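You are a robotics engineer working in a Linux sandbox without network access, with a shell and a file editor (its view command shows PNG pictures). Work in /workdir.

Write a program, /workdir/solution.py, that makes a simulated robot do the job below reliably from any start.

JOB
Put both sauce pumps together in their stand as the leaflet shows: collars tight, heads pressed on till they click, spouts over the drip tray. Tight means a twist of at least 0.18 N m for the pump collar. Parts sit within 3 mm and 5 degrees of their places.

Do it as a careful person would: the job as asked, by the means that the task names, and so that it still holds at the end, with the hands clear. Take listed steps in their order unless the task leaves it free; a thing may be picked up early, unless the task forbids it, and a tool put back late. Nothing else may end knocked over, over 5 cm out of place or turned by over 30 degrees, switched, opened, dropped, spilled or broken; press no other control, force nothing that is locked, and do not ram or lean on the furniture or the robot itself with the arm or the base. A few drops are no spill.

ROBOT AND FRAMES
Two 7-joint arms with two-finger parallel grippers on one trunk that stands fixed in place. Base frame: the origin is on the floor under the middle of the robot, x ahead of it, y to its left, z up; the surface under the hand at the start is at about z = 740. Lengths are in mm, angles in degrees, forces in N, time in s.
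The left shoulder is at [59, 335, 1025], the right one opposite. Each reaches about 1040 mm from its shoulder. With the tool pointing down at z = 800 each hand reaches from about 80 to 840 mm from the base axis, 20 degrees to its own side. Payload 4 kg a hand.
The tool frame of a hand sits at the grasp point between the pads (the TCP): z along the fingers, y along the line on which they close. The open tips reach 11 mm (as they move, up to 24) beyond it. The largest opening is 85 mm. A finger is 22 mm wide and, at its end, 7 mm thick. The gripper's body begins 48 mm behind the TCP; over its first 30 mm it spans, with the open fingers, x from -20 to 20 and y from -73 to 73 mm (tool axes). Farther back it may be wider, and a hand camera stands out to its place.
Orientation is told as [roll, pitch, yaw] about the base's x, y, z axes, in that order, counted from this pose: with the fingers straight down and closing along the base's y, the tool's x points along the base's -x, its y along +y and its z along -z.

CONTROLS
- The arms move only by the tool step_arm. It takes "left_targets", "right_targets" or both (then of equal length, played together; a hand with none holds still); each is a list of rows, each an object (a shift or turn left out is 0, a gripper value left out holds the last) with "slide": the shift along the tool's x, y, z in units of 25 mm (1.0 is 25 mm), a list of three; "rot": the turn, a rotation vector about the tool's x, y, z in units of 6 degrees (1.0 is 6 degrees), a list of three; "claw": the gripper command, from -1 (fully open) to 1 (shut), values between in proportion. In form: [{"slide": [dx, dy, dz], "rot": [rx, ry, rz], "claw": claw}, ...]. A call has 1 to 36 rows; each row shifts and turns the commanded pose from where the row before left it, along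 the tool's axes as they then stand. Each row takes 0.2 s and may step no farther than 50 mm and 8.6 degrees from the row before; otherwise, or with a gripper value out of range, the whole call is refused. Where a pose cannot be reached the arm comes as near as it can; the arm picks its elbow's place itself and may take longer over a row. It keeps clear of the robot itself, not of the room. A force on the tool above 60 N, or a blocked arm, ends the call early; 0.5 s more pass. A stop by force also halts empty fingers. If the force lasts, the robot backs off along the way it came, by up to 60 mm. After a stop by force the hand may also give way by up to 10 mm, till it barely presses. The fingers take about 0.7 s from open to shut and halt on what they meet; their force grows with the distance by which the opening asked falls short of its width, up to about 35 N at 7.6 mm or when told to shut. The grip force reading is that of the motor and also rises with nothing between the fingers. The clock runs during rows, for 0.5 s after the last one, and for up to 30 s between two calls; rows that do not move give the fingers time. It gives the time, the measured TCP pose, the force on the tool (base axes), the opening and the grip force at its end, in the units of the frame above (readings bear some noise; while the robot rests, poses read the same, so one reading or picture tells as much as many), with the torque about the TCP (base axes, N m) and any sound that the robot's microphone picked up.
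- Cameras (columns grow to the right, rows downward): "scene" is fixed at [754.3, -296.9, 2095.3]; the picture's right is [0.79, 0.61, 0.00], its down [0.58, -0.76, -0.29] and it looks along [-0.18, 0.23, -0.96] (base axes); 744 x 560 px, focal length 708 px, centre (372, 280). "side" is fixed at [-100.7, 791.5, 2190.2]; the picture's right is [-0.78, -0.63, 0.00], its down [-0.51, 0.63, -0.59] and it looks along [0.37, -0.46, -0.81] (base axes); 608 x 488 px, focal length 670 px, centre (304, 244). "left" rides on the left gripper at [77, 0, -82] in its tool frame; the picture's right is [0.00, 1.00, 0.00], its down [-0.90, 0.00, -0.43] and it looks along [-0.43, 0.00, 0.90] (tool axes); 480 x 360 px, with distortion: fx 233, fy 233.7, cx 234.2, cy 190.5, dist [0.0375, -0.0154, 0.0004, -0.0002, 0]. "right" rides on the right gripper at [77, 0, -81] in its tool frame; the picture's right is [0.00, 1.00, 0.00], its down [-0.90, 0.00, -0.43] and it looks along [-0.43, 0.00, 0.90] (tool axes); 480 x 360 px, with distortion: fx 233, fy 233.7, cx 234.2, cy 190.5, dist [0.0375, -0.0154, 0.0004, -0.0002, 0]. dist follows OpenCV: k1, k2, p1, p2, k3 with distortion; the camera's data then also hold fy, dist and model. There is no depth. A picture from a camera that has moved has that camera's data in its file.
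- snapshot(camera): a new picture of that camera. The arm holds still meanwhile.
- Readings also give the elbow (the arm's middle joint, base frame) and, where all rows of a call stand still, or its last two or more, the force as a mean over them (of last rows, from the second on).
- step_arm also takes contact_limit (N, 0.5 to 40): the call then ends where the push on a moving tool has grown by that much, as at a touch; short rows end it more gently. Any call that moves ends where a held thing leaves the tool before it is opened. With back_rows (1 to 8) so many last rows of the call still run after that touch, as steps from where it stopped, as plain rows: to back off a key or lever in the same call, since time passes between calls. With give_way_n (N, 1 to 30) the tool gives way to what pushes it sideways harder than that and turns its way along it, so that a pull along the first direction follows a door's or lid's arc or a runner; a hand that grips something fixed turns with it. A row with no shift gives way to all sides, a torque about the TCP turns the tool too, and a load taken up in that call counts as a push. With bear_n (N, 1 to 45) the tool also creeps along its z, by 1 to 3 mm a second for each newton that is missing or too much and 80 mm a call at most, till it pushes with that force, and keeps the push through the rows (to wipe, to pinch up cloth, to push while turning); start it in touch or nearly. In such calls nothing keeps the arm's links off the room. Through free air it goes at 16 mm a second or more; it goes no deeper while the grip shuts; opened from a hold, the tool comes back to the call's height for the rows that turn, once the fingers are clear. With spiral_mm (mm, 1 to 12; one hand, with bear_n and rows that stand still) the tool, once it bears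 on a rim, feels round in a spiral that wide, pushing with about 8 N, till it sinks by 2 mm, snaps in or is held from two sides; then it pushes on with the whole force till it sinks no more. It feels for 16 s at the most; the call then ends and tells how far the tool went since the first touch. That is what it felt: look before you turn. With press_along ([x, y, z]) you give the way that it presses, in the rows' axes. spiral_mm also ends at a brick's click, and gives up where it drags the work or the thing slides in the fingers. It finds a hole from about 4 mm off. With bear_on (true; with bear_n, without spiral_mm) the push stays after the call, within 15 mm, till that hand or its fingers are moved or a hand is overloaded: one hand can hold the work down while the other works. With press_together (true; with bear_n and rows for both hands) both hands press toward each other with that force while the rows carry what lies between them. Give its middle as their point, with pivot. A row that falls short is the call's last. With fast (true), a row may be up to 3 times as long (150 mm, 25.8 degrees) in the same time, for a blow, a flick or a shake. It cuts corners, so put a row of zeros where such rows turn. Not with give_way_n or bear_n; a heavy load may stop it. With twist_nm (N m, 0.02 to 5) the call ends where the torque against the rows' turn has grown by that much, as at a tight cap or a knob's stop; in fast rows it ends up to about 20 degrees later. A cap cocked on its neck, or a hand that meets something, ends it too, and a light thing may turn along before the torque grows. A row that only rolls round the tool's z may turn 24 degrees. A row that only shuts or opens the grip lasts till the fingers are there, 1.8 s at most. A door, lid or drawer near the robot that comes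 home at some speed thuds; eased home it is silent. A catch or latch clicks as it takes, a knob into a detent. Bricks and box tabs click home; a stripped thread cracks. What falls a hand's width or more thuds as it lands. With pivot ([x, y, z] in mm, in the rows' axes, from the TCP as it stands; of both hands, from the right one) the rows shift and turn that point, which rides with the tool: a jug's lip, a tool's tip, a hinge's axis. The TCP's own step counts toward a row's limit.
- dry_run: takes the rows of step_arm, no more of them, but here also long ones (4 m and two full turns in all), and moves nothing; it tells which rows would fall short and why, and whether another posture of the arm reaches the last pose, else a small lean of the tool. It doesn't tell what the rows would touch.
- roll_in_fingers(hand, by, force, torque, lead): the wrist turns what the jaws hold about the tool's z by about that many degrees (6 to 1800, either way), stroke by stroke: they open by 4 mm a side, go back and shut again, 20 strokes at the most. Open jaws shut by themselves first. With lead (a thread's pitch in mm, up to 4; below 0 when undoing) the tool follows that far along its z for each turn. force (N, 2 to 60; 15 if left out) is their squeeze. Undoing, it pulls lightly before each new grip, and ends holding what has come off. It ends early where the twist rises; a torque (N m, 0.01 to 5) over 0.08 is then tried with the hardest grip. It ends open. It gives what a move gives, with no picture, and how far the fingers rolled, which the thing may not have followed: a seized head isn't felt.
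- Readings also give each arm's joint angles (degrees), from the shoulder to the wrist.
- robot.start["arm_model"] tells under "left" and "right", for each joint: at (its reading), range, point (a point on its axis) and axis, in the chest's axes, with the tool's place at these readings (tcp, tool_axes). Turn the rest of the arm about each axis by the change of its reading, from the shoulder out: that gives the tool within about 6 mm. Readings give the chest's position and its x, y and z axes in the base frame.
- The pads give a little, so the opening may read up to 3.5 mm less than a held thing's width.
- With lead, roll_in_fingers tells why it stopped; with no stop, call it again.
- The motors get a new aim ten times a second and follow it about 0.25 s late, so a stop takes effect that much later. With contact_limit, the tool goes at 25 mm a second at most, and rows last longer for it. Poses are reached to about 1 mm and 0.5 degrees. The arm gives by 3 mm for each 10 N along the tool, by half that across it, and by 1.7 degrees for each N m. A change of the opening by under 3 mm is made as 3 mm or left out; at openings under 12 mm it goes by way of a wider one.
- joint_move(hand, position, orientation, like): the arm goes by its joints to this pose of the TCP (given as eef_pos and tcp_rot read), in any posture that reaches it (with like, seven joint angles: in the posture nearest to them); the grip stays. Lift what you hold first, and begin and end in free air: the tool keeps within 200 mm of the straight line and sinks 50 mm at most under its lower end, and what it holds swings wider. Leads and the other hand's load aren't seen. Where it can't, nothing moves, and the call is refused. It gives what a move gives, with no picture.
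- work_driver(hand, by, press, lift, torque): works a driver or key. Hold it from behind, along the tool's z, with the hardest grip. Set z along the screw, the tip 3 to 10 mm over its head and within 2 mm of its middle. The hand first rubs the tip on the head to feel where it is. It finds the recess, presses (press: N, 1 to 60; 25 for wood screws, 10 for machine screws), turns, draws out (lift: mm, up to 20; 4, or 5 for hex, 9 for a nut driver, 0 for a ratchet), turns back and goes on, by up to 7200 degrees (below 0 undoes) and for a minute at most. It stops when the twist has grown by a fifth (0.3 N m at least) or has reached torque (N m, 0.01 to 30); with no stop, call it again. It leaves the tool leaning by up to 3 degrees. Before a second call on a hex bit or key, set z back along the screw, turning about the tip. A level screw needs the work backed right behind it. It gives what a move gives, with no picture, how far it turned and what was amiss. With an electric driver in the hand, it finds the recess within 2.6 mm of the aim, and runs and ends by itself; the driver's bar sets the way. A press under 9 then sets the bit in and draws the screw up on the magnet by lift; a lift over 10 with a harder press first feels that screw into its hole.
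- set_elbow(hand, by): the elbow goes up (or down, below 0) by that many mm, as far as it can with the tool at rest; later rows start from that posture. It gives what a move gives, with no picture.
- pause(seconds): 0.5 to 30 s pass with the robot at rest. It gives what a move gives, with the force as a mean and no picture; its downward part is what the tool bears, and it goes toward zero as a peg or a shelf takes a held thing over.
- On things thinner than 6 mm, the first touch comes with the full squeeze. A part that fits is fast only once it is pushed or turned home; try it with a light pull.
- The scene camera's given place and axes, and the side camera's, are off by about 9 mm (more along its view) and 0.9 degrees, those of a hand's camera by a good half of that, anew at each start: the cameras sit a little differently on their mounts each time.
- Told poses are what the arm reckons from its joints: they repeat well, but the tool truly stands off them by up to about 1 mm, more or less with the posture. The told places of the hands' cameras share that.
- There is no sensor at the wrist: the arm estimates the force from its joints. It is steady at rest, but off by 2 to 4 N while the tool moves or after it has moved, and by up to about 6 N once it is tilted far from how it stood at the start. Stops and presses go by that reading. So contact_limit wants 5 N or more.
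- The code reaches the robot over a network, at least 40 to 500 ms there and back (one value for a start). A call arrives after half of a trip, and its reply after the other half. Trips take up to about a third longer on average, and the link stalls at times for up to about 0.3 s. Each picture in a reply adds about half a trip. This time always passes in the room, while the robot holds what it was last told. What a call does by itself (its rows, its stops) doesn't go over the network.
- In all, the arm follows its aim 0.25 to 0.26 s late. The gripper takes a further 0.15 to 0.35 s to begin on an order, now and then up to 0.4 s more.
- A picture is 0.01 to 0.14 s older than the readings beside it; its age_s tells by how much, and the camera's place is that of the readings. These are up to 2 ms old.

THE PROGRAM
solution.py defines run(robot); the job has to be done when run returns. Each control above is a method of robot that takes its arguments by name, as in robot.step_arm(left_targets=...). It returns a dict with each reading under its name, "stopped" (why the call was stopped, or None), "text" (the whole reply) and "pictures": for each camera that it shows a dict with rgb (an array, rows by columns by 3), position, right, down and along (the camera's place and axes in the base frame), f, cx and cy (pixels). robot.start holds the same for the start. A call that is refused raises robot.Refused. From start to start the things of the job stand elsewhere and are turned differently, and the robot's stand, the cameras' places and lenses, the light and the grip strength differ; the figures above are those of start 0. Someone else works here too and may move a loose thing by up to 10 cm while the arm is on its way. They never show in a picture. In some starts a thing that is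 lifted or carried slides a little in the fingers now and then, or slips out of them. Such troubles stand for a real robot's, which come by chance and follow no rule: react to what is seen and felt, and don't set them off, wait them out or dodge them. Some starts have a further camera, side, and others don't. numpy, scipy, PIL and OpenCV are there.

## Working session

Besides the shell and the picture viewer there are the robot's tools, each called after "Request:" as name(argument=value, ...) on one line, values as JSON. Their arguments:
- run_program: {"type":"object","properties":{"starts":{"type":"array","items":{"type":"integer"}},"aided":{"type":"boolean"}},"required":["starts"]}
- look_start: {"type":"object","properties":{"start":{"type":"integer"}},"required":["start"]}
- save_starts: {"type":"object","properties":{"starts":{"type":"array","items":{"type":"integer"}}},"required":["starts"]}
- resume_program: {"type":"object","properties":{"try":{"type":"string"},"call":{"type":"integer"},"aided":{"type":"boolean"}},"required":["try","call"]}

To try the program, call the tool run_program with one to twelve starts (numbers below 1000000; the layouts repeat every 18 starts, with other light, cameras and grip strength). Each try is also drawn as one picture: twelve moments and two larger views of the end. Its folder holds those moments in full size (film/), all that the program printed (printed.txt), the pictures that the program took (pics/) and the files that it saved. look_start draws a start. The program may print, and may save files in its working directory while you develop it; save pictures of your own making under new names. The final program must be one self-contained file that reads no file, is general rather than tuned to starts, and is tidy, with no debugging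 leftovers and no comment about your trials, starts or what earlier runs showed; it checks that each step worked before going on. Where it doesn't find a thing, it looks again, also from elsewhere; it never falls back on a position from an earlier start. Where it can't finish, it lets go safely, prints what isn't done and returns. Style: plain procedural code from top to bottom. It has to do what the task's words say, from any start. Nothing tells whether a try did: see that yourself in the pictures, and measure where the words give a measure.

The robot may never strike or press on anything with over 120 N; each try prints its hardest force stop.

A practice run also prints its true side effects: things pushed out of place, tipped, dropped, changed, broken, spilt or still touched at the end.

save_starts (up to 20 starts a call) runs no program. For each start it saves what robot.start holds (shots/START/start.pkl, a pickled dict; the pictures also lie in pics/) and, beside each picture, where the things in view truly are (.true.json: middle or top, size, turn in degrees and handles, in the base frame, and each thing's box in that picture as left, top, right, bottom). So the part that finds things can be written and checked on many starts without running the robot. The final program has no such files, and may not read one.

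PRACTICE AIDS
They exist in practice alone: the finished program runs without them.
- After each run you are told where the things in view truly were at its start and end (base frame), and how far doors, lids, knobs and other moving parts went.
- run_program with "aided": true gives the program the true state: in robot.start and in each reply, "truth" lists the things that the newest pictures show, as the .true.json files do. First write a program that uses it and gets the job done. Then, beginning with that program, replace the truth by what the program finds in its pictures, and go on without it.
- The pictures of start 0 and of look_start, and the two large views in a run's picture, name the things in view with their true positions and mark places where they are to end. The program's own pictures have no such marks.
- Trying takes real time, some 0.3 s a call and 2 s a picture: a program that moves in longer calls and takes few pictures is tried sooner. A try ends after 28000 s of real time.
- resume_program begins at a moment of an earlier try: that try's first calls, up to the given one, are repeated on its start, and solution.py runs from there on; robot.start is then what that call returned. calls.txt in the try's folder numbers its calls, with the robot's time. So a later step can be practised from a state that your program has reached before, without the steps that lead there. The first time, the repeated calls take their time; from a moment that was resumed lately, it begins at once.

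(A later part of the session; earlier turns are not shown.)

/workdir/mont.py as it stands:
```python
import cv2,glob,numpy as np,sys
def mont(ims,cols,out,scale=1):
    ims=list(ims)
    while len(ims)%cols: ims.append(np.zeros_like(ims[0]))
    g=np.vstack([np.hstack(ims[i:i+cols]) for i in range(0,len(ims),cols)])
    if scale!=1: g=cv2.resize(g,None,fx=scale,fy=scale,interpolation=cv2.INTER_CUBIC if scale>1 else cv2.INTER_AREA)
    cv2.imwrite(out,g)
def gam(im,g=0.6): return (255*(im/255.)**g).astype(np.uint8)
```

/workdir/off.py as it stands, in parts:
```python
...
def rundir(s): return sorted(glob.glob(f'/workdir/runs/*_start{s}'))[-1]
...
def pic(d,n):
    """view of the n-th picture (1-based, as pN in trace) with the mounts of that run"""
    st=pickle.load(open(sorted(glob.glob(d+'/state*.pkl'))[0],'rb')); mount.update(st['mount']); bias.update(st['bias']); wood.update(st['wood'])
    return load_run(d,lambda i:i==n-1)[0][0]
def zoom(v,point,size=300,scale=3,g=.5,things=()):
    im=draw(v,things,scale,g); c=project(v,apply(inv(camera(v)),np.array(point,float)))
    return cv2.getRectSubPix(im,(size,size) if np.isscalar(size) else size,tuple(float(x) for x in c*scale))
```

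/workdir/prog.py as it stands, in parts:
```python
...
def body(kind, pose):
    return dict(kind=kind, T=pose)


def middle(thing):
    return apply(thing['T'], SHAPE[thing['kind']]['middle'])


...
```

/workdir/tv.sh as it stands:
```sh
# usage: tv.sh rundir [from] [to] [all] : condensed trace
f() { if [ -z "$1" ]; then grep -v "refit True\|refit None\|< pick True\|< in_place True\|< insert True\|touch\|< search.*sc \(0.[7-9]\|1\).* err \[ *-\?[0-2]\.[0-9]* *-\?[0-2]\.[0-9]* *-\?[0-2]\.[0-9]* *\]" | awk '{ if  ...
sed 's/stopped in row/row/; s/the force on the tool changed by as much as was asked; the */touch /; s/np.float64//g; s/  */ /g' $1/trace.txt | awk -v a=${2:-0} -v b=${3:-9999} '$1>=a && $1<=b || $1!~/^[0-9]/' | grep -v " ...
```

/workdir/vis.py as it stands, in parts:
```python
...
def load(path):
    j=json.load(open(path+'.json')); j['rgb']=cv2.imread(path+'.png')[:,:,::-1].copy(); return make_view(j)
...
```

```bash
cd /workdir && ./tv.sh runs/016_start100 233 257 all | grep -v "refit.*\(lid\|collar\|head\|tray\)"; ./tv.sh runs/016_start106 235 262 all| grep -v "refit.*\(lid\|collar\|head\|tray\)"; ./tv.sh runs/016_start107 213 238 all| grep -v "refit.*\(lid\|collar\|head\|tray\)"; ./tv.sh runs/016_start100 329 346 all| grep -v "refit.*\(head\|tray\)"
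```

```text
 233 p70 373.1 < make_plan right price 0.3 tilt 0 w 11 at [ 530.7 -393.1 791.6] 
 236 p71 378.4 < refit True plunger [ 530.7 -393.2 791. ] yaw 172 tilt 0.0 sc 0.65 | err [-0.3 -0.2 -0. ] tyaw 107.0 ttilt 0 
 238 p72 379.5 < refit True plunger [ 530.5 -393.2 791. ] yaw 171 tilt 0.0 sc 0.63 | err [-0.5 -0.2 -0. ] tyaw 107.0 ttilt 0 
 238 p72 379.5 < refit True plunger [ 530.6 -393.2 791. ] yaw 171 tilt 0.0 sc 0.65 | err [-0.4 -0.2 -0. ] tyaw 107.0 ttilt 0 
 241 p72 385.0 < pick True w 27.6 10.9 
 243 p73 388.6 in hand moved(tool) [1.4 0.3 0.1] [-0.7 0.1 -0. ] w 10.9 plunger [506.1 -59.6 924.5] yaw -151 tilt 0.6 sc 0.63 | err [ 1.1 -0.6 2.5] tyaw 146.0 ttilt 0
 243 p73 388.6 < refit True barrel [539.7 -41. 805.8] yaw 180 tilt 0.0 sc 0.93 | err [-0.3 -1. -0.2] tyaw 62.0 ttilt 0 
 246 p74 390.7 in hand moved(tool) [-0.1 -0.1 -0.1] [ 0.4 -0.5 0. ] w 10.9 plunger [539.6 -40.7 910.6] yaw -151 tilt 0.5 sc 0.56 | err [ 0.6 -0.7 2.6] tyaw 146.0 ttilt 1
 246 p74 390.7 < refit True barrel [539.7 -40.9 805.8] yaw 180 tilt 0.0 sc 0.80 | err [-0.3 -0.9 -0.2] tyaw 62.0 ttilt 0 
 247 p74 390.7 ! step_arm right {'contact_limit': 6} row 9 (right hand): touch [] [539.0, -41.3, 890.7] F [-0.8, -1.0, 0.4] w 10.9
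 249 p75 395.8 in hand moved(tool) [-0.2 -0.1 -0.1] [ 0.5 -0.3 0.1] w 10.9 plunger [538.9 -41.1 910.1] yaw -151 tilt 0.8 sc 0.50 | err [-0.1 -0.1 2.1] tyaw 146.0 ttilt 0
 249 p75 395.8 < refit True barrel [539.5 -41. 805.8] yaw 180 tilt 0.0 sc 0.72 | err [ 0.5 -0. -0.2] tyaw 64.0 ttilt 0 
 250 p75 395.8 ! step_arm right {'contact_limit': 6} row 9 (right hand): touch [] [539.1, -41.2, 890.8] F [-0.7, 0.6, 1.2] w 10.9
 251 p75 399.7 ! step_arm right {'bear_n': 10, 'spiral_mm': 4} None [] [539.5, -40.2, 890.0] F [-1.0, -3.3, 8.3] w 10.9
 253 p76 418.0 in hand moved(tool) [-0.5 -0.1 -0.1] [ 0.1 -0.3 0. ] w 10.9 plunger [539.2 -41.8 905.5] yaw -150 tilt 0.3 sc 0.50 | err [ 0.2 -0.8 1.5] tyaw 151.0 ttilt 0
 253 p76 418.0 < refit True barrel [539.5 -41.2 805.8] yaw 180 tilt 0.0 sc 0.68 | err [-0.5 -0.2 -0.2] tyaw 58.0 ttilt 0 
 254 p76 418.0 ! step_arm right {'contact_limit': 6} row 9 (right hand): touch [] [538.1, -41.1, 890.2] F [-0.1, -0.4, 1.4] w 10.9
 255 p76 422.0 ! step_arm right {'bear_n': 10, 'spiral_mm': 4} None [] [538.3, -40.9, 889.3] F [-0.2, 0.3, 7.6] w 10.9
 255 p76 439.1 < insert True w 27.6 10.9 
 235 p71 444.5 < make_plan left price 2.8 tilt 15 w 11 at [315.6 210.4 802. ] 
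 238 p72 450.8 < refit True plunger [315.5 210.4 801. ] yaw 90 tilt 0.0 sc 1.02 | err [-0.5 -0.6 -0. ] tyaw -114.0 ttilt 0 
 240 p73 452.8 < refit True plunger [315.3 210.6 801. ] yaw 90 tilt 0.0 sc 0.95 | err [-0.7 -0.4 -0. ] tyaw -114.0 ttilt 0 
 240 p73 452.8 < refit True plunger [315.4 210.5 801. ] yaw 90 tilt 0.0 sc 1.00 | err [-0.6 -0.5 -0. ] tyaw -114.0 ttilt 0 
 243 p73 459.2 < pick True w 10.9 23.8 
 245 p74 463.8 in hand moved(tool) [1.2 0.8 0.2] [-0.1 -0.1 -0.4] w 10.9 plunger [510.8 -82.9 961.7] yaw 133 tilt 0.0 sc 0.63 | err [ 0.8 -1.9 8.7] tyaw -75.0 ttilt 0
 245 p74 463.8 < refit True barrel [ 537.4 -111. 805.8] yaw -93 tilt 0.0 sc 0.83 | err [-0.6 -0. -0.2] tyaw -159.0 ttilt 0 
 248 p75 467.0 in hand moved(tool) [-0.6 -0.1 1. ] [ 0.3 -0.8 1.1] w 10.9 plunger [ 537. -110.8 908.8] yaw 131 tilt 0.8 sc 0.56 | err [ 0. -1.8 6.8] tyaw -75.0 ttilt 1
 248 p75 467.0 < refit True barrel [ 536.9 -110.4 805.8] yaw -93 tilt 0.0 sc 0.72 | err [-0.1 -0.4 -0.2] tyaw -160.0 ttilt 0 
 249 p75 467.0 ! step_arm left {'contact_limit': 6} row 8 (left hand): touch c [] [534.1, -105.9, 896.5] F [-2.8, -3.0, -1.2] w 10.9
 251 p76 472.8 in hand moved(tool) [-0.2 -0.2 0.1] [ 0.2 -0.3 0.9] w 10.9 plunger [ 536.7 -109.6 910.1] yaw 131 tilt 0.6 sc 0.66 | err [ 0.7 -0.6 7.1] tyaw -74.0 ttilt 0
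 251 p76 472.8 < refit True barrel [ 537.7 -111.5 805.8] yaw -93 tilt 0.0 sc 0.54 | err [ 0.7 -1.5 -0.2] tyaw -162.0 ttilt 0 
 252 p76 472.8 ! step_arm left {'contact_limit': 6} row 9 (left hand): touch c [] [534.5, -107.4, 896.6] F [-3.4, -2.3, -3.8] w 10.9
 253 p76 477.3 ! step_arm left {'bear_n': 10, 'spiral_mm': 4} None [] [532.2, -110.1, 895.2] F [0.0, -4.0, 4.1] w 10.9
 255 p77 496.1 in hand moved(tool) [ 0. -0.2 0.1] [0.1 0.3 0.4] w 10.9 plunger [ 536. -110.1 904.1] yaw 132 tilt 0.4 sc 0.70 | err [-0. -1.1 6.1] tyaw -68.0 ttilt 1
 255 p77 496.1 < refit True barrel [ 537.3 -111.4 805.8] yaw -93 tilt 0.0 sc 0.61 | err [ 1.3 -0.4 -0.2] tyaw -161.0 ttilt 0 
 256 p77 496.1 ! step_arm left {'contact_limit': 6} row 8 (left hand): touch c [] [534.7, -106.8, 895.4] F [-1.1, -2.1, -1.5] w 10.9
 257 p77 500.6 ! step_arm left {'bear_n': 10, 'spiral_mm': 4} None [] [533.5, -105.4, 894.1] F [-1.2, -4.8, 5.1] w 10.9
 259 p78 519.4 in hand moved(tool) [-0.7 0.2 -0. ] [-0.1 0.2 -0.5] w 10.9 plunger [ 537.2 -108.9 903.3] yaw 133 tilt 0.4 sc 0.69 | err [ 0.2 -0.9 4.3] tyaw -63.0 ttilt 1
 259 p78 519.4 < refit True barrel [ 537.7 -111.6 805.8] yaw -93 tilt 0.0 sc 0.56 | err [ 0.7 -1.6 -1.2] tyaw -162.0 ttilt 1 
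 260 p78 519.4 ! step_arm left {'contact_limit': 6} row 8 (left hand): touch c [] [535.0, -107.4, 894.1] F [-3.3, -2.0, 0.5] w 10.9
 261 p78 524.0 ! step_arm left {'bear_n': 10, 'spiral_mm': 4} None [] [533.0, -107.2, 892.8] F [-1.7, -5.0, 6.5] w 10.9
 262 p78 543.2 < insert False w 10.9 23.8 
 213 p65 414.4 < make_plan right price 0.4 tilt 0 w 11 at [ 553.5 -238.8 802.6] 
 216 p66 420.1 < refit True plunger [ 553.1 -238.5 801. ] yaw -173 tilt 0.0 sc 0.79 | err [-0.9 0.5 -0. ] tyaw -91.0 ttilt 0 
 218 p67 422.0 < refit True plunger [ 553.1 -238.5 801. ] yaw -173 tilt 0.0 sc 0.83 | err [-0.9 0.5 -0. ] tyaw -91.0 ttilt 0 
 218 p67 422.0 < refit True plunger [ 553.1 -238.5 801. ] yaw -173 tilt 0.0 sc 0.84 | err [-0.9 0.5 -0. ] tyaw -91.0 ttilt 0 
 221 p67 428.6 < pick True w 27.1 10.8 
 223 p68 431.4 in hand moved(tool) [1.2 0. 0.1] [-0.2 0.1 -0. ] w 10.8 plunger [563.9 -70.8 923.9] yaw -148 tilt 0.4 sc 0.69 | err [-0.1 1.2 1.9] tyaw -67.0 ttilt 0
 223 p68 431.4 < refit True barrel [596.3 -50.9 805.7] yaw 167 tilt 0.0 sc 0.88 | err [-0.7 0.1 -0.3] tyaw -1.0 ttilt 0 
 226 p69 434.5 in hand moved(tool) [-0. -0.1 -0. ] [-0.3 -0.1 -0. ] w 10.8 plunger [596.8 -50.8 910.4] yaw -148 tilt 0.6 sc 0.63 | err [0.8 1.2 2.4] tyaw -67.0 ttilt 0
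 226 p69 434.5 < refit True barrel [596.6 -51.1 805.7] yaw 167 tilt 0.0 sc 0.83 | err [-0.4 -0.1 -0.3] tyaw -1.0 ttilt 0 
 227 p69 434.5 ! step_arm right {'contact_limit': 6} row 9 (right hand): touch [] [596.5, -53.0, 890.5] F [-0.3, -0.4, 1.4] w 10.8
 229 p70 440.6 in hand moved(tool) [ 0. 0. -0.] [-0.1 0.1 -0. ] w 10.8 plunger [596.5 -50.9 910. ] yaw -148 tilt 0.2 sc 0.64 | err [0.5 1.1 2. ] tyaw -67.0 ttilt 1
 229 p70 440.6 < refit True barrel [596.3 -51.2 805.7] yaw 167 tilt 0.0 sc 0.75 | err [ 0.3 0.8 -0.3] tyaw -2.0 ttilt 0 
 230 p70 440.6 ! step_arm right {'contact_limit': 6} row 9 (right hand): touch [] [596.0, -52.6, 890.7] F [-0.3, -1.3, 1.2] w 10.8
 231 p70 445.2 ! step_arm right {'bear_n': 10, 'spiral_mm': 4} None [] [596.9, -56.6, 890.4] F [1.5, 2.5, 6.2] w 10.8
 233 p71 464.0 in hand moved(tool) [ 0.3 -0.1 -0.2] [ 0.3 1.1 -0.1] w 10.8 plunger [594.4 -53.5 903.9] yaw -148 tilt 0.6 sc 0.65 | err [0.4 0.5 1.9] tyaw -64.0 ttilt 1
 233 p71 464.0 < refit True barrel [596.2 -51.2 805.7] yaw 167 tilt 0.0 sc 0.68 | err [ 1.2 1.8 -0.3] tyaw 2.0 ttilt 0 
 234 p71 464.0 ! step_arm right {'contact_limit': 6} row 9 (right hand): touch [] [596.4, -52.4, 890.1] F [-2.0, -1.2, 1.7] w 10.8
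 235 p71 468.7 ! step_arm right {'bear_n': 10, 'spiral_mm': 4} None [] [595.9, -52.6, 889.4] F [-1.3, 0.7, 7.2] w 10.8
 235 p71 486.1 < insert True w 27.1 10.8 
 238 p72 489.6 < refit True plunger [595.1 -51.9 841.2] yaw 167 tilt 0.0 sc 0.65 | err [-0.9 0.1 -0.8] tyaw -61.0 ttilt 0 
 238 p72 489.6 < refit True plunger [595.8 -51.6 841.6] yaw 167 tilt 2.1 sc 0.64 | err [-0.2 0.4 -0.4] tyaw -61.0 ttilt 0 
 238 p72 489.6 < in_place True w 27.1 23.5 
 238 p72 489.6 == install plunger
 329 p92 615.9 < make_plan left price 4.5 tilt 0 w 42 at [342.4 167.8 763.4] 
 332 p93 619.8 < refit True collar [342.2 167.3 763.3] yaw 150 tilt 0.0 sc 1.04 | err [ 0.2 -0.7 0.3] tyaw 169.0 ttilt 0 
 334 p94 621.4 < refit True collar [342.5 167.3 764. ] yaw 150 tilt 1.4 sc 0.91 | err [ 0.5 -0.7 1. ] tyaw 169.0 ttilt 0 
 334 p94 621.4 < refit True collar [342.1 167.5 763.3] yaw 150 tilt 0.0 sc 0.98 | err [ 0.1 -0.5 0.3] tyaw 169.0 ttilt 0 
 337 p94 626.6 < pick True w 41.1 54.9 
 339 p95 631.0 in hand moved(tool) [-0.3 0.1 -0.3] [ 0.1 1.2 -0. ] w 41.1 collar [466. -5.1 924. ] yaw 60 tilt 1.1 sc 0.68 | err [-0. -0.1 -0. ] tyaw 79.0 ttilt 0
 339 p95 631.0 < refit True lid [444.9 -40.7 832.3] yaw 180 tilt 0.0 sc 0.76 | err [-0.1 0.3 0.3] tyaw 179.0 ttilt 0 
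 339 p95 631.0 < refit True plunger [445.7 -40.2 841.3] yaw 180 tilt 0.0 sc 0.78 | err [-0.3 -0.2 -0.7] tyaw 26.0 ttilt 0 
 342 p96 633.4 in hand moved(tool) [ 0.2 -0. -0.1] [-0.1 0.3 0. ] w 41.1 collar [445.4 -39.6 913.5] yaw 59 tilt 0.3 sc 0.68 | err [-0.6 -0.6 0.5] tyaw 78.0 ttilt 1
 342 p96 633.4 < refit True lid [445.4 -40.5 832.3] yaw 179 tilt 0.0 sc 0.84 | err [0.4 0.5 0.3] tyaw 179.0 ttilt 0 
 342 p96 633.4 < refit True plunger [445.1 -41.2 841.3] yaw 180 tilt 0.0 sc 0.59 | err [-0.9 -1.2 -0.7] tyaw 26.0 ttilt 0 
 343 p96 633.4 ! step_arm left {'contact_limit': 6} row 10 (left hand): touch [] [445.7, -41.9, 872.2] F [-0.2, -1.3, 0.5] w 41.1
 345 p97 638.1 in hand moved(tool) [ 0.1 -0. -0.2] [-0.3 1. 0.1] w 41.1 collar [444.7 -40.7 913.9] yaw 59 tilt 1.4 sc 0.65 | err [-0.3 0.3 0.9] tyaw 78.0 ttilt 0
 345 p97 638.1 < refit True lid [445.4 -40.6 832.2] yaw 179 tilt 0.0 sc 0.59 | err [ 0.4 -0.6 -60.8] tyaw 179.0 ttilt 0 
 345 p97 638.1 < refit False plunger [445.1 -41.2 841.3] yaw 180 tilt 0.0 sc 0.37 | err [ 0.1 -1.2 -61.7] tyaw 25.0 ttilt 0 
 346 p97 639.6 < insert False w 41.1 54.9 
```

```bash
cd /workdir && cat > t27.py <<'EOF'
from off import *
ims=[]
for s,n in ((100,73),(106,74),(106,75),(109,97),(109,98),(105,75)):
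    d=rundir(s); v=pic(d,n); IH=[x for x in pickle.load(open(d+'/inhand.pkl','rb')) if x[0]==n][0]
    b=body(IH[1],v['tool']@IH[4])
    a=zoom(v,middle(b)+15*Z,(200,400),3,.6); c=zoom(v,middle(b)+15*Z,(200,400),3,.6,[b])
    ims.append(np.hstack([a,c]))
cv2.imwrite('v/a.png',np.vstack([np.hstack(ims[:3]),np.hstack(ims[3:])]))
EOF
rm -f v/a.png; python t27.py
```

```text
(no output)
```

View /workdir/v/a.png

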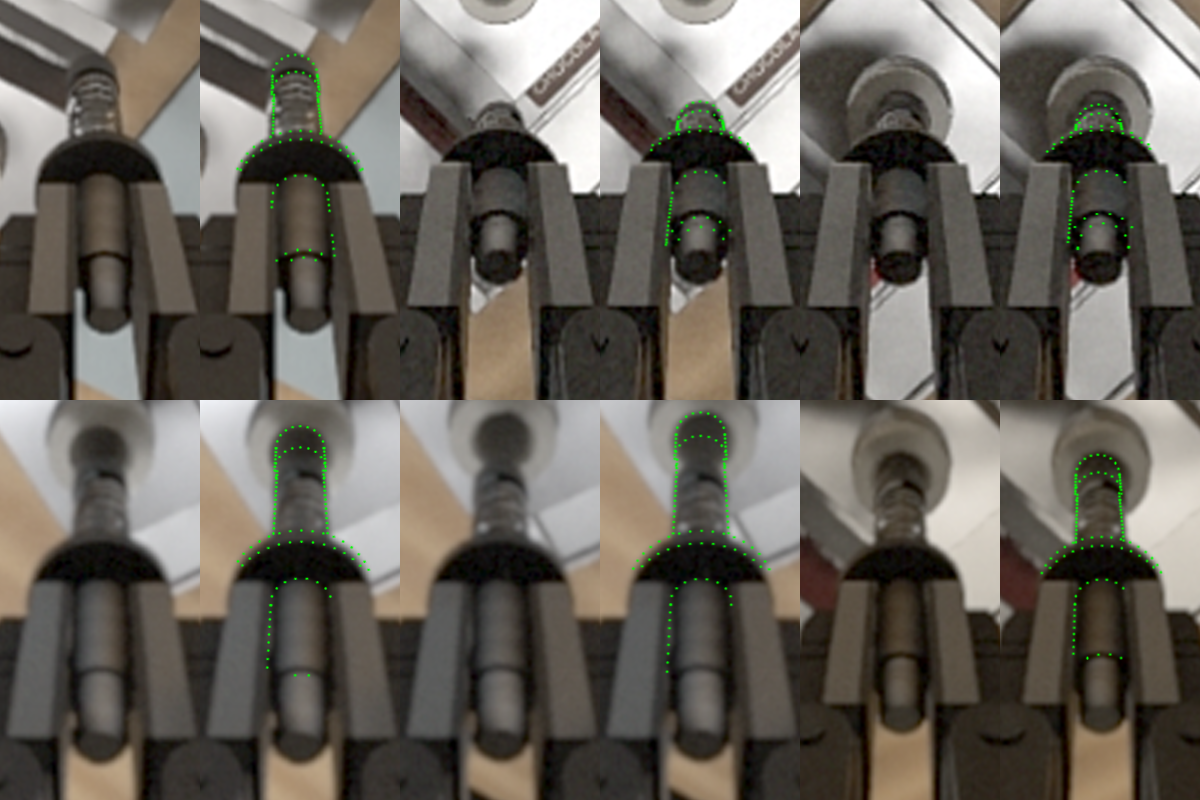

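```bash
cd /workdir && (./tv.sh runs/016_start102 308 360 all; ./tv.sh runs/016_start106 344 372 all; ./tv.sh runs/016_start110 355 430 all) | grep -v "refit.*\(lid\|barrel\|ball\)" | grep -v "refit True head.*sc \(0.9\|1\)"
```

```text
 308 p86 716.7 < refit True tray [ 310.7 -245.4 761.5] yaw 90 tilt 3.8 sc 0.95 | err [ 0.7 -0.4 2.5] tyaw -90.0 ttilt 0 
 310 p87 718.9 < refit True tray [ 311. -245. 761.5] yaw 91 tilt 1.8 sc 0.92 | err [1. 0. 2.5] tyaw -90.0 ttilt 0 
 310 p87 718.9 < refit True head [ 380.4 -277.2 760.8] yaw 0 tilt 1.2 sc 0.73 | err [ 0.4 -1.2 -2.2] tyaw 0.0 ttilt 0 
 310 p87 718.9 < refit True head [ 380.4 -276.4 761. ] yaw 0 tilt 1.8 sc 0.84 | err [ 0.4 -0.4 -2. ] tyaw 0.0 ttilt 0 
 313 p87 725.4 < pick True w 54.8 33.6 
 315 p88 731.2 in hand moved(tool) [-0.6 0.6 -0.6] [-0.4 -1.8 -0.1] w 33.2 head [351.4 61.7 924.6] yaw -120 tilt 2.0 sc 0.73 | err [-0.6 -0.3 -1.4] tyaw -120.0 ttilt 2
 315 p88 731.2 < refit True plunger [415.6 24. 841.3] yaw -121 tilt 0.0 sc 0.69 | err [-0.4 -0. -0.7] tyaw 25.0 ttilt 0 
 318 p89 734.4 in hand moved(tool) [ 0. 0. -0.1] [ 0.1 -0.1 0. ] w 33.2 head [385. 42.3 913.1] yaw -121 tilt 0.1 sc 0.71 | err [-1. 0.3 -0.9] tyaw -121.0 ttilt 0
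 318 p89 734.4 < refit True plunger [415. 24.3 841.3] yaw -121 tilt 0.0 sc 0.58 | err [-1. 0.3 -0.7] tyaw 25.0 ttilt 0 
 319 p89 734.4 ! step_arm right {'contact_limit': 6} row 4 (right hand): touch [] [417.8, 22.9, 923.4] F [0.6, -0.4, -2.0] w 33.2
 320 p89 737.0 ! step_arm right {'bear_n': 18} None ['heard: snap'] [418.7, 23.1, 917.4] F [-3.7, -4.2, 18.6] w 33.2
 320 p89 739.5 < insert True w 54.8 33.2 
 323 p90 743.0 < refit True head [385.2 41.9 894.5] yaw -121 tilt 0.0 sc 0.88 | err [-0.8 -1.1 -0.5] tyaw -121.0 ttilt 0 
 323 p90 743.0 < refit True head [385. 42. 894.] yaw -121 tilt 0.2 sc 0.88 | err [-1. -1. -1.] tyaw -121.0 ttilt 0 
 323 p90 743.0 < in_place True w 54.8 46.8 
 323 p90 743.0 == install head
 325 p90 747.6 < make_plan left price 2.1 tilt 15 w 34 at [304. 303.3 764.5] 
 330 p92 754.9 < refit True head [309.1 286. 762.7] yaw 15 tilt 1.1 sc 0.88 | err [ 1.1 0. -0.3] tyaw 15.0 ttilt 0 
 333 p92 761.6 < pick True w 33.2 46.8 
 336 p93 771.2 in hand moved(tool) [-0.6 0.3 -0.1] [-0.6 0. -0.3] w 33.2 head [375.4 -31.2 938.4] yaw -121 tilt 0.8 sc 0.64 | err [ 0.4 -0.2 -0.6] tyaw -121.0 ttilt 1
 336 p93 771.2 < refit True plunger [366.5 -58.9 841.3] yaw -121 tilt 0.0 sc 0.62 | err [ 0.5 0.1 -0.7] tyaw 18.0 ttilt 0 
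 339 p94 774.4 in hand moved(tool) [ 0.1 -0.1 -0.2] [-0.5 0.3 -0.3] w 33.2 head [335.3 -40.3 912.7] yaw -121 tilt 0.7 sc 0.60 | err [ 0.3 -0.3 -0.3] tyaw -121.0 ttilt 1
 339 p94 774.4 < refit True plunger [367.3 -59. 841.3] yaw -121 tilt 0.0 sc 0.55 | err [ 1.3 -0. -0.7] tyaw 18.0 ttilt 0 
 340 p94 774.4 ! step_arm left {'contact_limit': 6} row 4 (left hand): touch c [] [362.6, -60.8, 923.5] F [-1.6, 0.4, -1.3] w 33.2
 341 p94 776.9 ! step_arm left {'bear_n': 18} None ['heard: snap'] [362.4, -61.2, 917.4] F [-4.0, 3.8, 17.5] w 33.2
 341 p94 779.3 < insert True w 33.2 46.8 
 344 p95 782.8 < refit True head [335.1 -41.8 894.6] yaw -121 tilt 0.0 sc 0.83 | err [ 0.1 0.2 -0.4] tyaw -121.0 ttilt 1 
 344 p95 782.8 < refit True head [335.4 -41.5 894. ] yaw -121 tilt 0.8 sc 0.85 | err [ 0.4 0.5 -1. ] tyaw -121.0 ttilt 1 
 344 p95 782.8 < in_place True w 46.0 46.8 
 344 p95 782.8 == install tray
 346 p95 792.2 < make_plan right price 22.4 tilt 0 w 41 DETOUR at [ 309.8 -245.3 758.5] 
 349 p96 799.3 < refit True tray [ 310.4 -244.7 763. ] yaw 90 tilt 2.7 sc 0.99 | err [0.4 0.3 4. ] tyaw -90.0 ttilt 0 
 351 p97 801.6 < refit True tray [ 310. -246.2 762.1] yaw 90 tilt 0.4 sc 1.02 | err [ 0. -1.2 3.1] tyaw -90.0 ttilt 0 
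 351 p97 801.6 < refit True tray [ 310.1 -245.1 761.9] yaw 90 tilt 1.3 sc 0.99 | err [ 0.1 -0.1 2.9] tyaw -90.0 ttilt 0 
 354 p97 808.6 < pick True w 46.0 40.8 
 358 p98 819.1 in hand moved(tool) [0.4 0.2 1. ] [ 0.1 -1. 0. ] w 40.8 tray [348. 254.7 932.9] yaw -101 tilt 2.0 sc 0.80 | err [1. 0.7 1.9] tyaw 79.0 ttilt 2
 360 p98 821.6 ! step_arm right {'contact_limit': 6} row 2 (right hand): touch [] [331.8, 215.8, 780.5] F [-0.4, -0.8, 1.4] w 40.8
 344 p94 812.4 < refit True collar [ 536.2 -111.8 845.6] yaw -93 tilt 0.0 sc 0.83 | err [-0.8 0.2 -0.4] tyaw -115.0 ttilt 0 
 344 p94 812.4 < refit True collar [ 536.6 -112. 846.3] yaw -93 tilt 1.3 sc 0.87 | err [-0.4 0. 0.3] tyaw -115.0 ttilt 0 
 344 p94 812.4 < in_place True w 54.8 54.8 
 344 p94 812.4 == install head
 346 p94 816.6 < make_plan left price 1.7 tilt 0 w 34 at [365.2 196.2 765.3] 
 354 p96 834.1 < pick True w 33.7 54.8 
 356 p97 839.1 in hand moved(tool) [-0.6 0.2 0.5] [0.1 0.4 0.3] w 33.7 head [472.7 7.4 923.8] yaw -93 tilt 0.5 sc 0.60 | err [-0.3 0.4 -1.2] tyaw -92.0 ttilt 0
 356 p97 839.1 < refit True plunger [542.2 -16.3 841.2] yaw -93 tilt 0.0 sc 0.55 | err [ 0.2 -0.3 -0.8] tyaw -164.0 ttilt 0 
 359 p98 842.2 in hand moved(tool) [-0.2 0. 0.4] [0.3 0.1 0.3] w 33.7 head [506.3 -13.8 912.7] yaw -93 tilt 0.1 sc 0.62 | err [-0.7 0.2 -1.3] tyaw -92.0 ttilt 0
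 359 p98 842.2 < refit True plunger [540.5 -12.7 841.2] yaw -93 tilt 0.0 sc 0.49 | err [-1.5 3.3 -0.8] tyaw -164.0 ttilt 0 
 360 p98 842.2 ! step_arm left {'contact_limit': 6} row 4 (left hand): touch c [] [541.4, -12.1, 929.0] F [-0.4, -1.8, -0.1] w 33.7
 362 p99 845.8 in hand moved(tool) [-0.1 0. 0.2] [ 0.2 -0.1 0.2] w 33.7 head [504.1 -10.7 912. ] yaw -93 tilt 0.3 sc 0.64 | err [-0.9 0.3 -2. ] tyaw -92.0 ttilt 0
 362 p99 845.8 < refit True plunger [539.5 -15. 841.2] yaw -93 tilt 0.0 sc 0.45 | err [-2.5 1. -0.8] tyaw -164.0 ttilt 0 
 363 p99 845.8 ! step_arm left {'contact_limit': 6} row 3 (left hand): touch c [] [539.4, -15.2, 929.0] F [-0.7, -1.1, -0.8] w 33.7
 364 p99 848.0 ! step_arm left {'bear_n': 10, 'spiral_mm': 4} None [] [544.6, -16.5, 922.8] F [-5.8, 0.7, 6.7] w 33.7
 365 p99 865.6 ! step_arm left {'bear_n': 18} None ['heard: snap'] [544.7, -17.1, 918.0] F [-6.8, 1.0, 17.5] w 33.7
 365 p99 868.0 < insert True w 33.7 54.8 
 368 p100 871.5 < refit True head [507.9 -14.4 894.5] yaw -93 tilt 0.0 sc 0.80 | err [-0.1 0.6 -3.5] tyaw -92.0 ttilt 4 
 368 p100 871.5 < refit True head [507.4 -14.3 894.6] yaw -93 tilt 3.0 sc 0.86 | err [-0.6 0.7 -3.4] tyaw -92.0 ttilt 4 
 370 p101 875.6 < refit True head [508.5 -14.7 894.6] yaw -94 tilt 0.0 sc 0.70 | err [ 0.5 0.3 -3.4] tyaw -92.0 ttilt 4 
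 370 p101 875.6 < refit True head [507.9 -15.3 897.7] yaw -92 tilt 5.0 sc 0.82 | err [-0.1 -0.3 -0.3] tyaw -92.0 ttilt 4 
 372 p102 882.2 < refit True head [508.2 -14.9 894.6] yaw -93 tilt 0.0 sc 0.62 | err [ 0.2 0.1 -3.4] tyaw -92.0 ttilt 4 
 372 p102 882.2 < refit True head [507.8 -15.3 896.9] yaw -92 tilt 3.9 sc 0.69 | err [-0.2 -0.3 -1.1] tyaw -92.0 ttilt 4 
 372 p102 882.2 < in_place False w 46.5 54.8 
 372 p102 882.2 > take_stock missing ['head']
 355 p97 746.2 < make_plan right price 0.4 tilt 0 w 34 at [ 620. -220. 765.4] 
 360 p99 751.7 < refit True head [ 615.5 -202.6 763.1] yaw -161 tilt 1.7 sc 0.76 | err [0.5 1.4 0.1] tyaw -161.0 ttilt 0 
 363 p99 758.1 < pick True w 55.6 33.1 
 365 p100 762.1 in hand moved(tool) [-0.7 0. 0.4] [ 0.3 0.2 -0. ] w 33.1 head [428.8 35.9 923.2] yaw -100 tilt 0.6 sc 0.59 | err [-0.2 -0.1 0.2] tyaw -100.0 ttilt 0
 365 p100 762.1 < refit True plunger [499. 53. 841.3] yaw -100 tilt 0.0 sc 0.69 | err [-1. 0. -0.7] tyaw 93.0 ttilt 0 
 368 p101 765.0 in hand moved(tool) [-0.1 -0. 0.5] [-0.1 0.5 0. ] w 33.1 head [462.7 59.1 911.6] yaw -100 tilt 0.6 sc 0.64 | err [-0.3 0.1 -1.4] tyaw -100.0 ttilt 0
 368 p101 765.0 < refit True plunger [497.8 52.4 841.3] yaw -100 tilt 0.0 sc 0.55 | err [-2.2 -0.6 -0.7] tyaw 93.0 ttilt 0 
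 369 p101 765.0 ! step_arm right {'contact_limit': 6} row 3 (right hand): touch [] [497.5, 53.4, 928.9] F [0.4, 0.0, -1.1] w 33.1
 371 p102 768.1 in hand moved(tool) [-0.1 -0. 0.2] [-0.1 -0. 0. ] w 33.1 head [462.8 59.1 912.2] yaw -100 tilt 0.2 sc 0.65 | err [-0.2 0.1 -1.8] tyaw -100.0 ttilt 1
 371 p102 768.1 < refit True plunger [498.2 52.8 841.3] yaw -100 tilt 0.0 sc 0.50 | err [-0.8 -0.2 -0.7] tyaw 94.0 ttilt 0 
 372 p102 768.1 ! step_arm right {'contact_limit': 6} row 4 (right hand): touch [] [498.7, 54.3, 926.7] F [0.3, -0.1, 1.1] w 33.1
 373 p102 770.3 ! step_arm right {'bear_n': 10, 'spiral_mm': 4} None [] [498.2, 53.9, 922.5] F [2.8, -1.1, 7.0] w 33.1
 374 p102 787.6 ! step_arm right {'bear_n': 18} None ['heard: snap'] [498.3, 54.0, 918.3] F [-0.4, -3.2, 18.0] w 33.1
 374 p102 790.0 < insert True w 55.6 33.1 
 377 p103 793.2 < refit True head [462.7 59.6 894.6] yaw -100 tilt 0.0 sc 0.61 | err [-0.3 0.6 -0.4] tyaw -100.0 ttilt 0 
 377 p103 793.2 < refit True head [462.4 58.8 893. ] yaw -99 tilt 1.0 sc 0.64 | err [-0.6 -0.2 -2. ] tyaw -100.0 ttilt 0 
 377 p103 793.2 < in_place True w 55.6 47.2 
 377 p103 793.2 == install head
 379 p103 797.6 < make_plan left price 2.0 tilt 15 w 34 at [404.8 269.9 764.1] 
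 384 p105 803.8 < refit True head [389.9 280.2 758.7] yaw -126 tilt 7.6 sc 0.81 | err [-2.1 0.2 -1.3] tyaw -127.0 ttilt 7 
 384 p105 803.8 < refit True head [390.5 280.3 759.4] yaw -126 tilt 7.6 sc 0.88 | err [-1.5 0.3 -0.6] tyaw -127.0 ttilt 7 
 387 p105 810.5 < pick True w 33.5 47.2 
 389 p106 814.4 in hand moved(tool) [0.6 0.3 0.9] [-0.5 2.8 -1. ] w 33.5 head [411.1 -50.3 937.2] yaw -99 tilt 2.7 sc 0.58 | err [-0.9 0.7 -0.8] tyaw -98.0 ttilt 3
 389 p106 814.4 < refit True plunger [481.6 -42.3 841.3] yaw -100 tilt 0.0 sc 0.63 | err [-0.4 0.7 -0.7] tyaw -167.0 ttilt 0 
 392 p107 817.0 in hand moved(tool) [-0.3 0.2 0.4] [-0.3 0.1 -0.6] w 33.5 head [446. -36.9 912.4] yaw -99 tilt 0.3 sc 0.57 | err [-1. 0.1 -0.6] tyaw -100.0 ttilt 0
 392 p107 817.0 < refit True plunger [480. -42.6 841.3] yaw -100 tilt 0.0 sc 0.66 | err [-2. 0.4 -0.7] tyaw -167.0 ttilt 0 
 393 p107 817.0 ! step_arm left {'contact_limit': 6} row 4 (left hand): touch c [] [485.5, -41.5, 925.5] F [-0.7, 0.0, 2.6] w 33.5
 395 p108 820.2 in hand moved(tool) [-0.2 0.1 0.3] [ 0.2 0.3 -0.5] w 33.5 head [444.6 -36.6 912.4] yaw -100 tilt 0.3 sc 0.56 | err [-1.4 -0.6 -0.6] tyaw -100.0 ttilt 0
 395 p108 820.2 < refit True plunger [479.9 -42.6 841.3] yaw -100 tilt 0.0 sc 0.67 | err [-2.1 0.4 -0.7] tyaw -167.0 ttilt 0 
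 396 p108 820.2 ! step_arm left {'contact_limit': 6} row 4 (left hand): touch c [] [486.0, -41.3, 925.5] F [-1.7, -0.7, 1.5] w 33.5
 397 p108 822.4 ! step_arm left {'bear_n': 10, 'spiral_mm': 4} None [] [484.7, -43.5, 921.5] F [3.2, 0.5, 7.5] w 33.5
 398 p108 839.7 ! step_arm left {'bear_n': 18} None ['heard: snap'] [485.1, -43.0, 917.3] F [-0.8, 3.2, 17.8] w 33.5
 398 p108 842.0 < insert True w 33.5 47.2 
 401 p109 845.2 < in_place True w 47.2 47.2 
 401 p109 845.2 == install tray
 403 p109 849.6 < make_plan right price 15.9 tilt 45 w 41 at [ 372.1 -304.5 759. ] 
 406 p110 856.6 < refit True tray [ 368.8 -300.8 763.2] yaw 111 tilt 9.3 sc 1.05 | err [-2.2 4.2 4.2] tyaw -69.0 ttilt 12 
 408 p111 858.7 < refit True tray [ 371.7 -307.3 760.3] yaw 111 tilt 10.0 sc 0.87 | err [ 0.7 -2.3 1.3] tyaw -69.0 ttilt 12 
 408 p111 858.7 < refit True tray [ 371.1 -306.1 760. ] yaw 111 tilt 9.6 sc 0.89 | err [ 0.1 -1.1 1. ] tyaw -69.0 ttilt 12 
 411 p111 865.4 < pick True w 47.2 41.2 
 414 p112 876.1 in hand moved(tool) [ 0.4 0.4 -0.2] [-1.2 -0.3 0.9] w 41.2 tray [355.7 27.6 933.1] yaw -100 tilt 1.6 sc 0.78 | err [ 1.7 -0.4 2.1] tyaw 81.0 ttilt 2
 414 p112 876.1 < refit True stand [455.6 11.9 762.6] yaw -100 tilt 0.0 sc 0.83 | err [1.6 0.9 0.6] tyaw -100.0 ttilt 0 
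 417 p113 879.9 in hand moved(tool) [ 6.3 -0.4 8.1] [-0.1 7.6 0.4] w 41.2 tray [403.9 22.2 758.7] yaw -100 tilt 7.8 sc 0.78 | err [ 2.9 1.2 -8.3] tyaw 80.0 ttilt 1
 417 p113 879.9 < refit True stand [455.9 12.7 762.8] yaw -100 tilt 0.1 sc 0.63 | err [1.9 1.7 0.8] tyaw -100.0 ttilt 0 
 418 p113 879.9 ! step_arm right {'contact_limit': 6} row 4 (right hand): touch [] [388.5, -56.5, 779.4] F [-0.1, 2.8, 0.8] w 41.2
 418 p113 882.0 < insert True w 47.2 41.2 
 421 p114 884.8 < refit True tray [403.2 20.4 758.1] yaw -100 tilt 0.0 sc 0.85 | err [ 2.2 -0.6 1.1] tyaw 80.0 ttilt 0 
 421 p114 884.8 < refit True tray [402.9 18.8 758.6] yaw -100 tilt 0.4 sc 0.90 | err [ 1.9 -2.2 1.6] tyaw 80.0 ttilt 0 
 421 p114 884.8 < in_place True w 47.2 54.0 
```

```bash
cd /workdir && ls && wc -l src/*.py && cat src/a_base.py src/b_arm.py
```

```text
__pycache__
bodies.pkl
body.py
build.sh
cal.pkl
col.pkl
dev.py
fing.pkl
g1.pkl
g1.py
g2.py
g3.pkl
g3.py
g4.py
geo.py
lib0.py
lib1.py
mont.py
off.py
ortho.py
par.sh
pics
prog.py
rec.py
runs
shots
solution.py
src
start0
sub.py
t1.py
t10.py
t11.py
t12.py
t13.py
t14.py
t15.py
t16.py
t17.py
t18.py
t19.py
t2.py
t20.py
t21.py
t22.py
t23.py
t24.py
t25.py
t26.py
t27.py
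t3.py
t4.py
t5.py
t6.py
t7.py
t8.py
t9.py
tv.sh
v
vis.py
   70 src/a_base.py
  109 src/b_arm.py
  172 src/c_shape.py
  175 src/d_see.py
  245 src/e_find.py
  263 src/f_plan.py
  443 src/g_job.py
 1477 total
"""Assembles the two sauce pumps in their stand, in the order of the leaflet.

Parts are found and measured by fitting their outlines to pictures of the hand cameras.
Lengths are in mm, angles in degrees; a pose is a 4 x 4 matrix in the base frame.
"""
import itertools

import cv2
import numpy as np
from scipy.spatial import cKDTree
from scipy.spatial.transform import Rotation

X, Y, Z = np.eye(3)
inv = np.linalg.inv
norm = np.linalg.norm

HANDS = ('left', 'right')
SIDE = {'left': 1, 'right': -1}
OTHER = {'left': 'right', 'right': 'left'}
TABLE = 740.0


# ---------------------------------------------------------------- poses

def unit(v):
    return v / (norm(v, axis=-1, keepdims=True) + 1e-12)


def shift(x=0.0, y=0.0, z=0.0):
    T = np.eye(4)
    T[:3, 3] = x, y, z
    return T


def turn(axis, degrees):
    T = np.eye(4)
    T[:3, :3] = cv2.Rodrigues(np.radians(degrees) * np.asarray(axis, float))[0]
    return T


def frame(x_axis, z_axis, origin):
    T = shift(*origin)
    T[:3, :3] = np.stack([x_axis, np.cross(z_axis, x_axis), z_axis], 1)
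    return T


def nudge(d):
    """The pose of a small motion: three shifts, then a rotation vector in degrees."""
    return shift(*d[:3]) @ turn(d[3:], 1)


def motion(T):
    """The inverse of nudge."""
    return np.r_[T[:3, 3], Rotation.from_matrix(T[:3, :3]).as_rotvec(degrees=True)]


def apply(T, points):
    return points @ T[:3, :3].T + T[:3, 3]


def angle(a, b):
    return np.degrees(np.arccos(np.clip((unit(a) * unit(b)).sum(-1), -1, 1)))


def lattice(*ranges):
    return np.array(list(itertools.product(*ranges)), float)


DOWN = turn(Y, 180)

# ---------------------------------------------------------------- arms

robot = None
reading = {}    # the newest readings
aim = {}        # the pose that each hand has been told to take
replies = []    # the text of every reply
bias = {hand: np.eye(4) for hand in HANDS}      # how each arm stands off its told poses


def call(name, **arguments):
    reading.update(getattr(robot, name)(**arguments))
    replies.append(reading['text'])
    return reading


def tool(hand):
    T = shift(*reading[hand + '_eef_pos'])
    T[:3, :3] = Rotation.from_euler('xyz', reading[hand + '_tcp_rot'], degrees=True).as_matrix()
    return bias[hand] @ T @ DOWN


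def forearm(hand, point, along):
    """Wrist, stretch of the arm and direction of the forearm, with the elbow up."""
    shoulder = np.array([59, 335 * SIDE[hand], 1025])
    wrist = point - 309.5 * along
    stretch = norm(wrist - shoulder, axis=-1, keepdims=True)
    out = (wrist - shoulder) / stretch
    ahead = np.minimum((421 ** 2 - 314.5 ** 2 + stretch ** 2) / (2 * stretch), 420)
    elbow = shoulder + ahead * out + np.sqrt(421 ** 2 - ahead ** 2) * unit(Z - out[..., 2:] * out)
    return wrist, stretch[..., 0], unit(wrist - elbow)


def wrist_roll(hand, T):
    direction = forearm(hand, T[..., :3, 3], T[..., :3, 2])[2]
    x, y = (direction * T[..., :3, 0]).sum(-1), (direction * T[..., :3, 1]).sum(-1)
    return (90 - np.degrees(np.arctan2(-x, y))) % 360 - 180


def pose_with_roll(hand, point, along, roll):
    hinge = unit(np.cross(forearm(hand, point, along)[2], along))
    return frame(hinge, along, point) @ turn(Z, roll + 90)


def rows_through(start, poses, step=40.0, swing=8.0):
    rows = []
    for goal in poses:
        d = motion(inv(start) @ goal)
        count = int(max(1, np.ceil(norm(d[:3]) / step), np.ceil(norm(d[3:]) / swing)))
        for i in range(count):
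            slide = d[:3] @ turn(d[3:], i / count)[:3, :3] / count
            rows.append({'slide': (slide / 25).tolist(), 'rot': (d[3:] / count / 6).tolist()})
        start = goal
    return rows


def move(hand, *poses, step=40.0, **options):
    """Goes through the poses on straight lines; returns why the arm stopped early, or None."""
    rows = rows_through(aim[hand], poses, step) + [{}]
    for i in range(0, len(rows), 36):
        stopped = call('step_arm', **{hand + '_targets': rows[i:i + 36]}, **options)['stopped']
        if stopped:
            break
    error = motion(inv(poses[-1]) @ tool(hand))
    if stopped or 'bear_n' in options or norm(error[:3]) > 3 or norm(error[3:]) > 2:
        aim[hand] = tool(hand)
    else:
        aim[hand] = poses[-1] @ nudge(0.3 * error)
    return stopped


def set_fingers(hand, width):
    call('step_arm', **{hand + '_targets': [{'claw': float(np.clip(1 - 2 * width / 85, -1, 1))}, {}]})
    return reading[hand + '_width']


def sweep(hand, start, goal, roll=None):
    """Poses on the straight way to a goal, turning the way round that the wrist allows; roll is its angle at the start."""
    rolls = wrist_roll(hand, start), wrist_roll(hand, goal)
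    if roll is not None:
        rolls = rolls[0] + 360 * round((roll - rolls[0]) / 360), rolls[1]
    count = int(1 + max(norm(goal[:3, 3] - start[:3, 3]) / 34, abs(rolls[1] - rolls[0]) / 6.5,
                        angle(start[:3, 2], goal[:3, 2]) / 5))
    return [pose_with_roll(hand, start[:3, 3] * (1 - t) + goal[:3, 3] * t,
                           unit(start[:3, 2] * (1 - t) + goal[:3, 2] * t), rolls[0] * (1 - t) + rolls[1] * t)
            for t in np.arange(1, count + 1) / count]


def strain(hand, T):
    """How near each of the poses lies to the limits of the arm; infinite beyond them."""
    _, stretch, direction = forearm(hand, T[..., :3, 3], T[..., :3, 2])
    bend, roll = angle(direction, T[..., :3, 2]), abs(wrist_roll(hand, T))
    over = np.array([(stretch - 680) / 25, (bend - 85) / 10, (35 - bend) / 12, (roll - 100) / 25])
    within = (280 < stretch) & (stretch < 728) & (bend < 106) & (roll < 160)
    return np.where(within, (over.clip(0) ** 2).sum(0) + roll / 200, np.inf)


def in_reach(hand, poses):
    rows = rows_through(aim[hand], poses, 5000, 360)
    return 'fall short' not in robot.dry_run(**{hand + '_targets': rows})['text']


def keep_elbow_up(hand):
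    T = tool(hand)
    wrist, _, direction = forearm(hand, T[:3, 3], T[:3, 2])
    off = np.array(reading[hand + '_elbow']) - (wrist - 314.5 * direction)
    if norm(off) > 70 or off[1] * SIDE[hand] > 40:
        call('set_elbow', hand=hand, by=max(-off[2], 0) + 10)
        aim[hand] = tool(hand)
```

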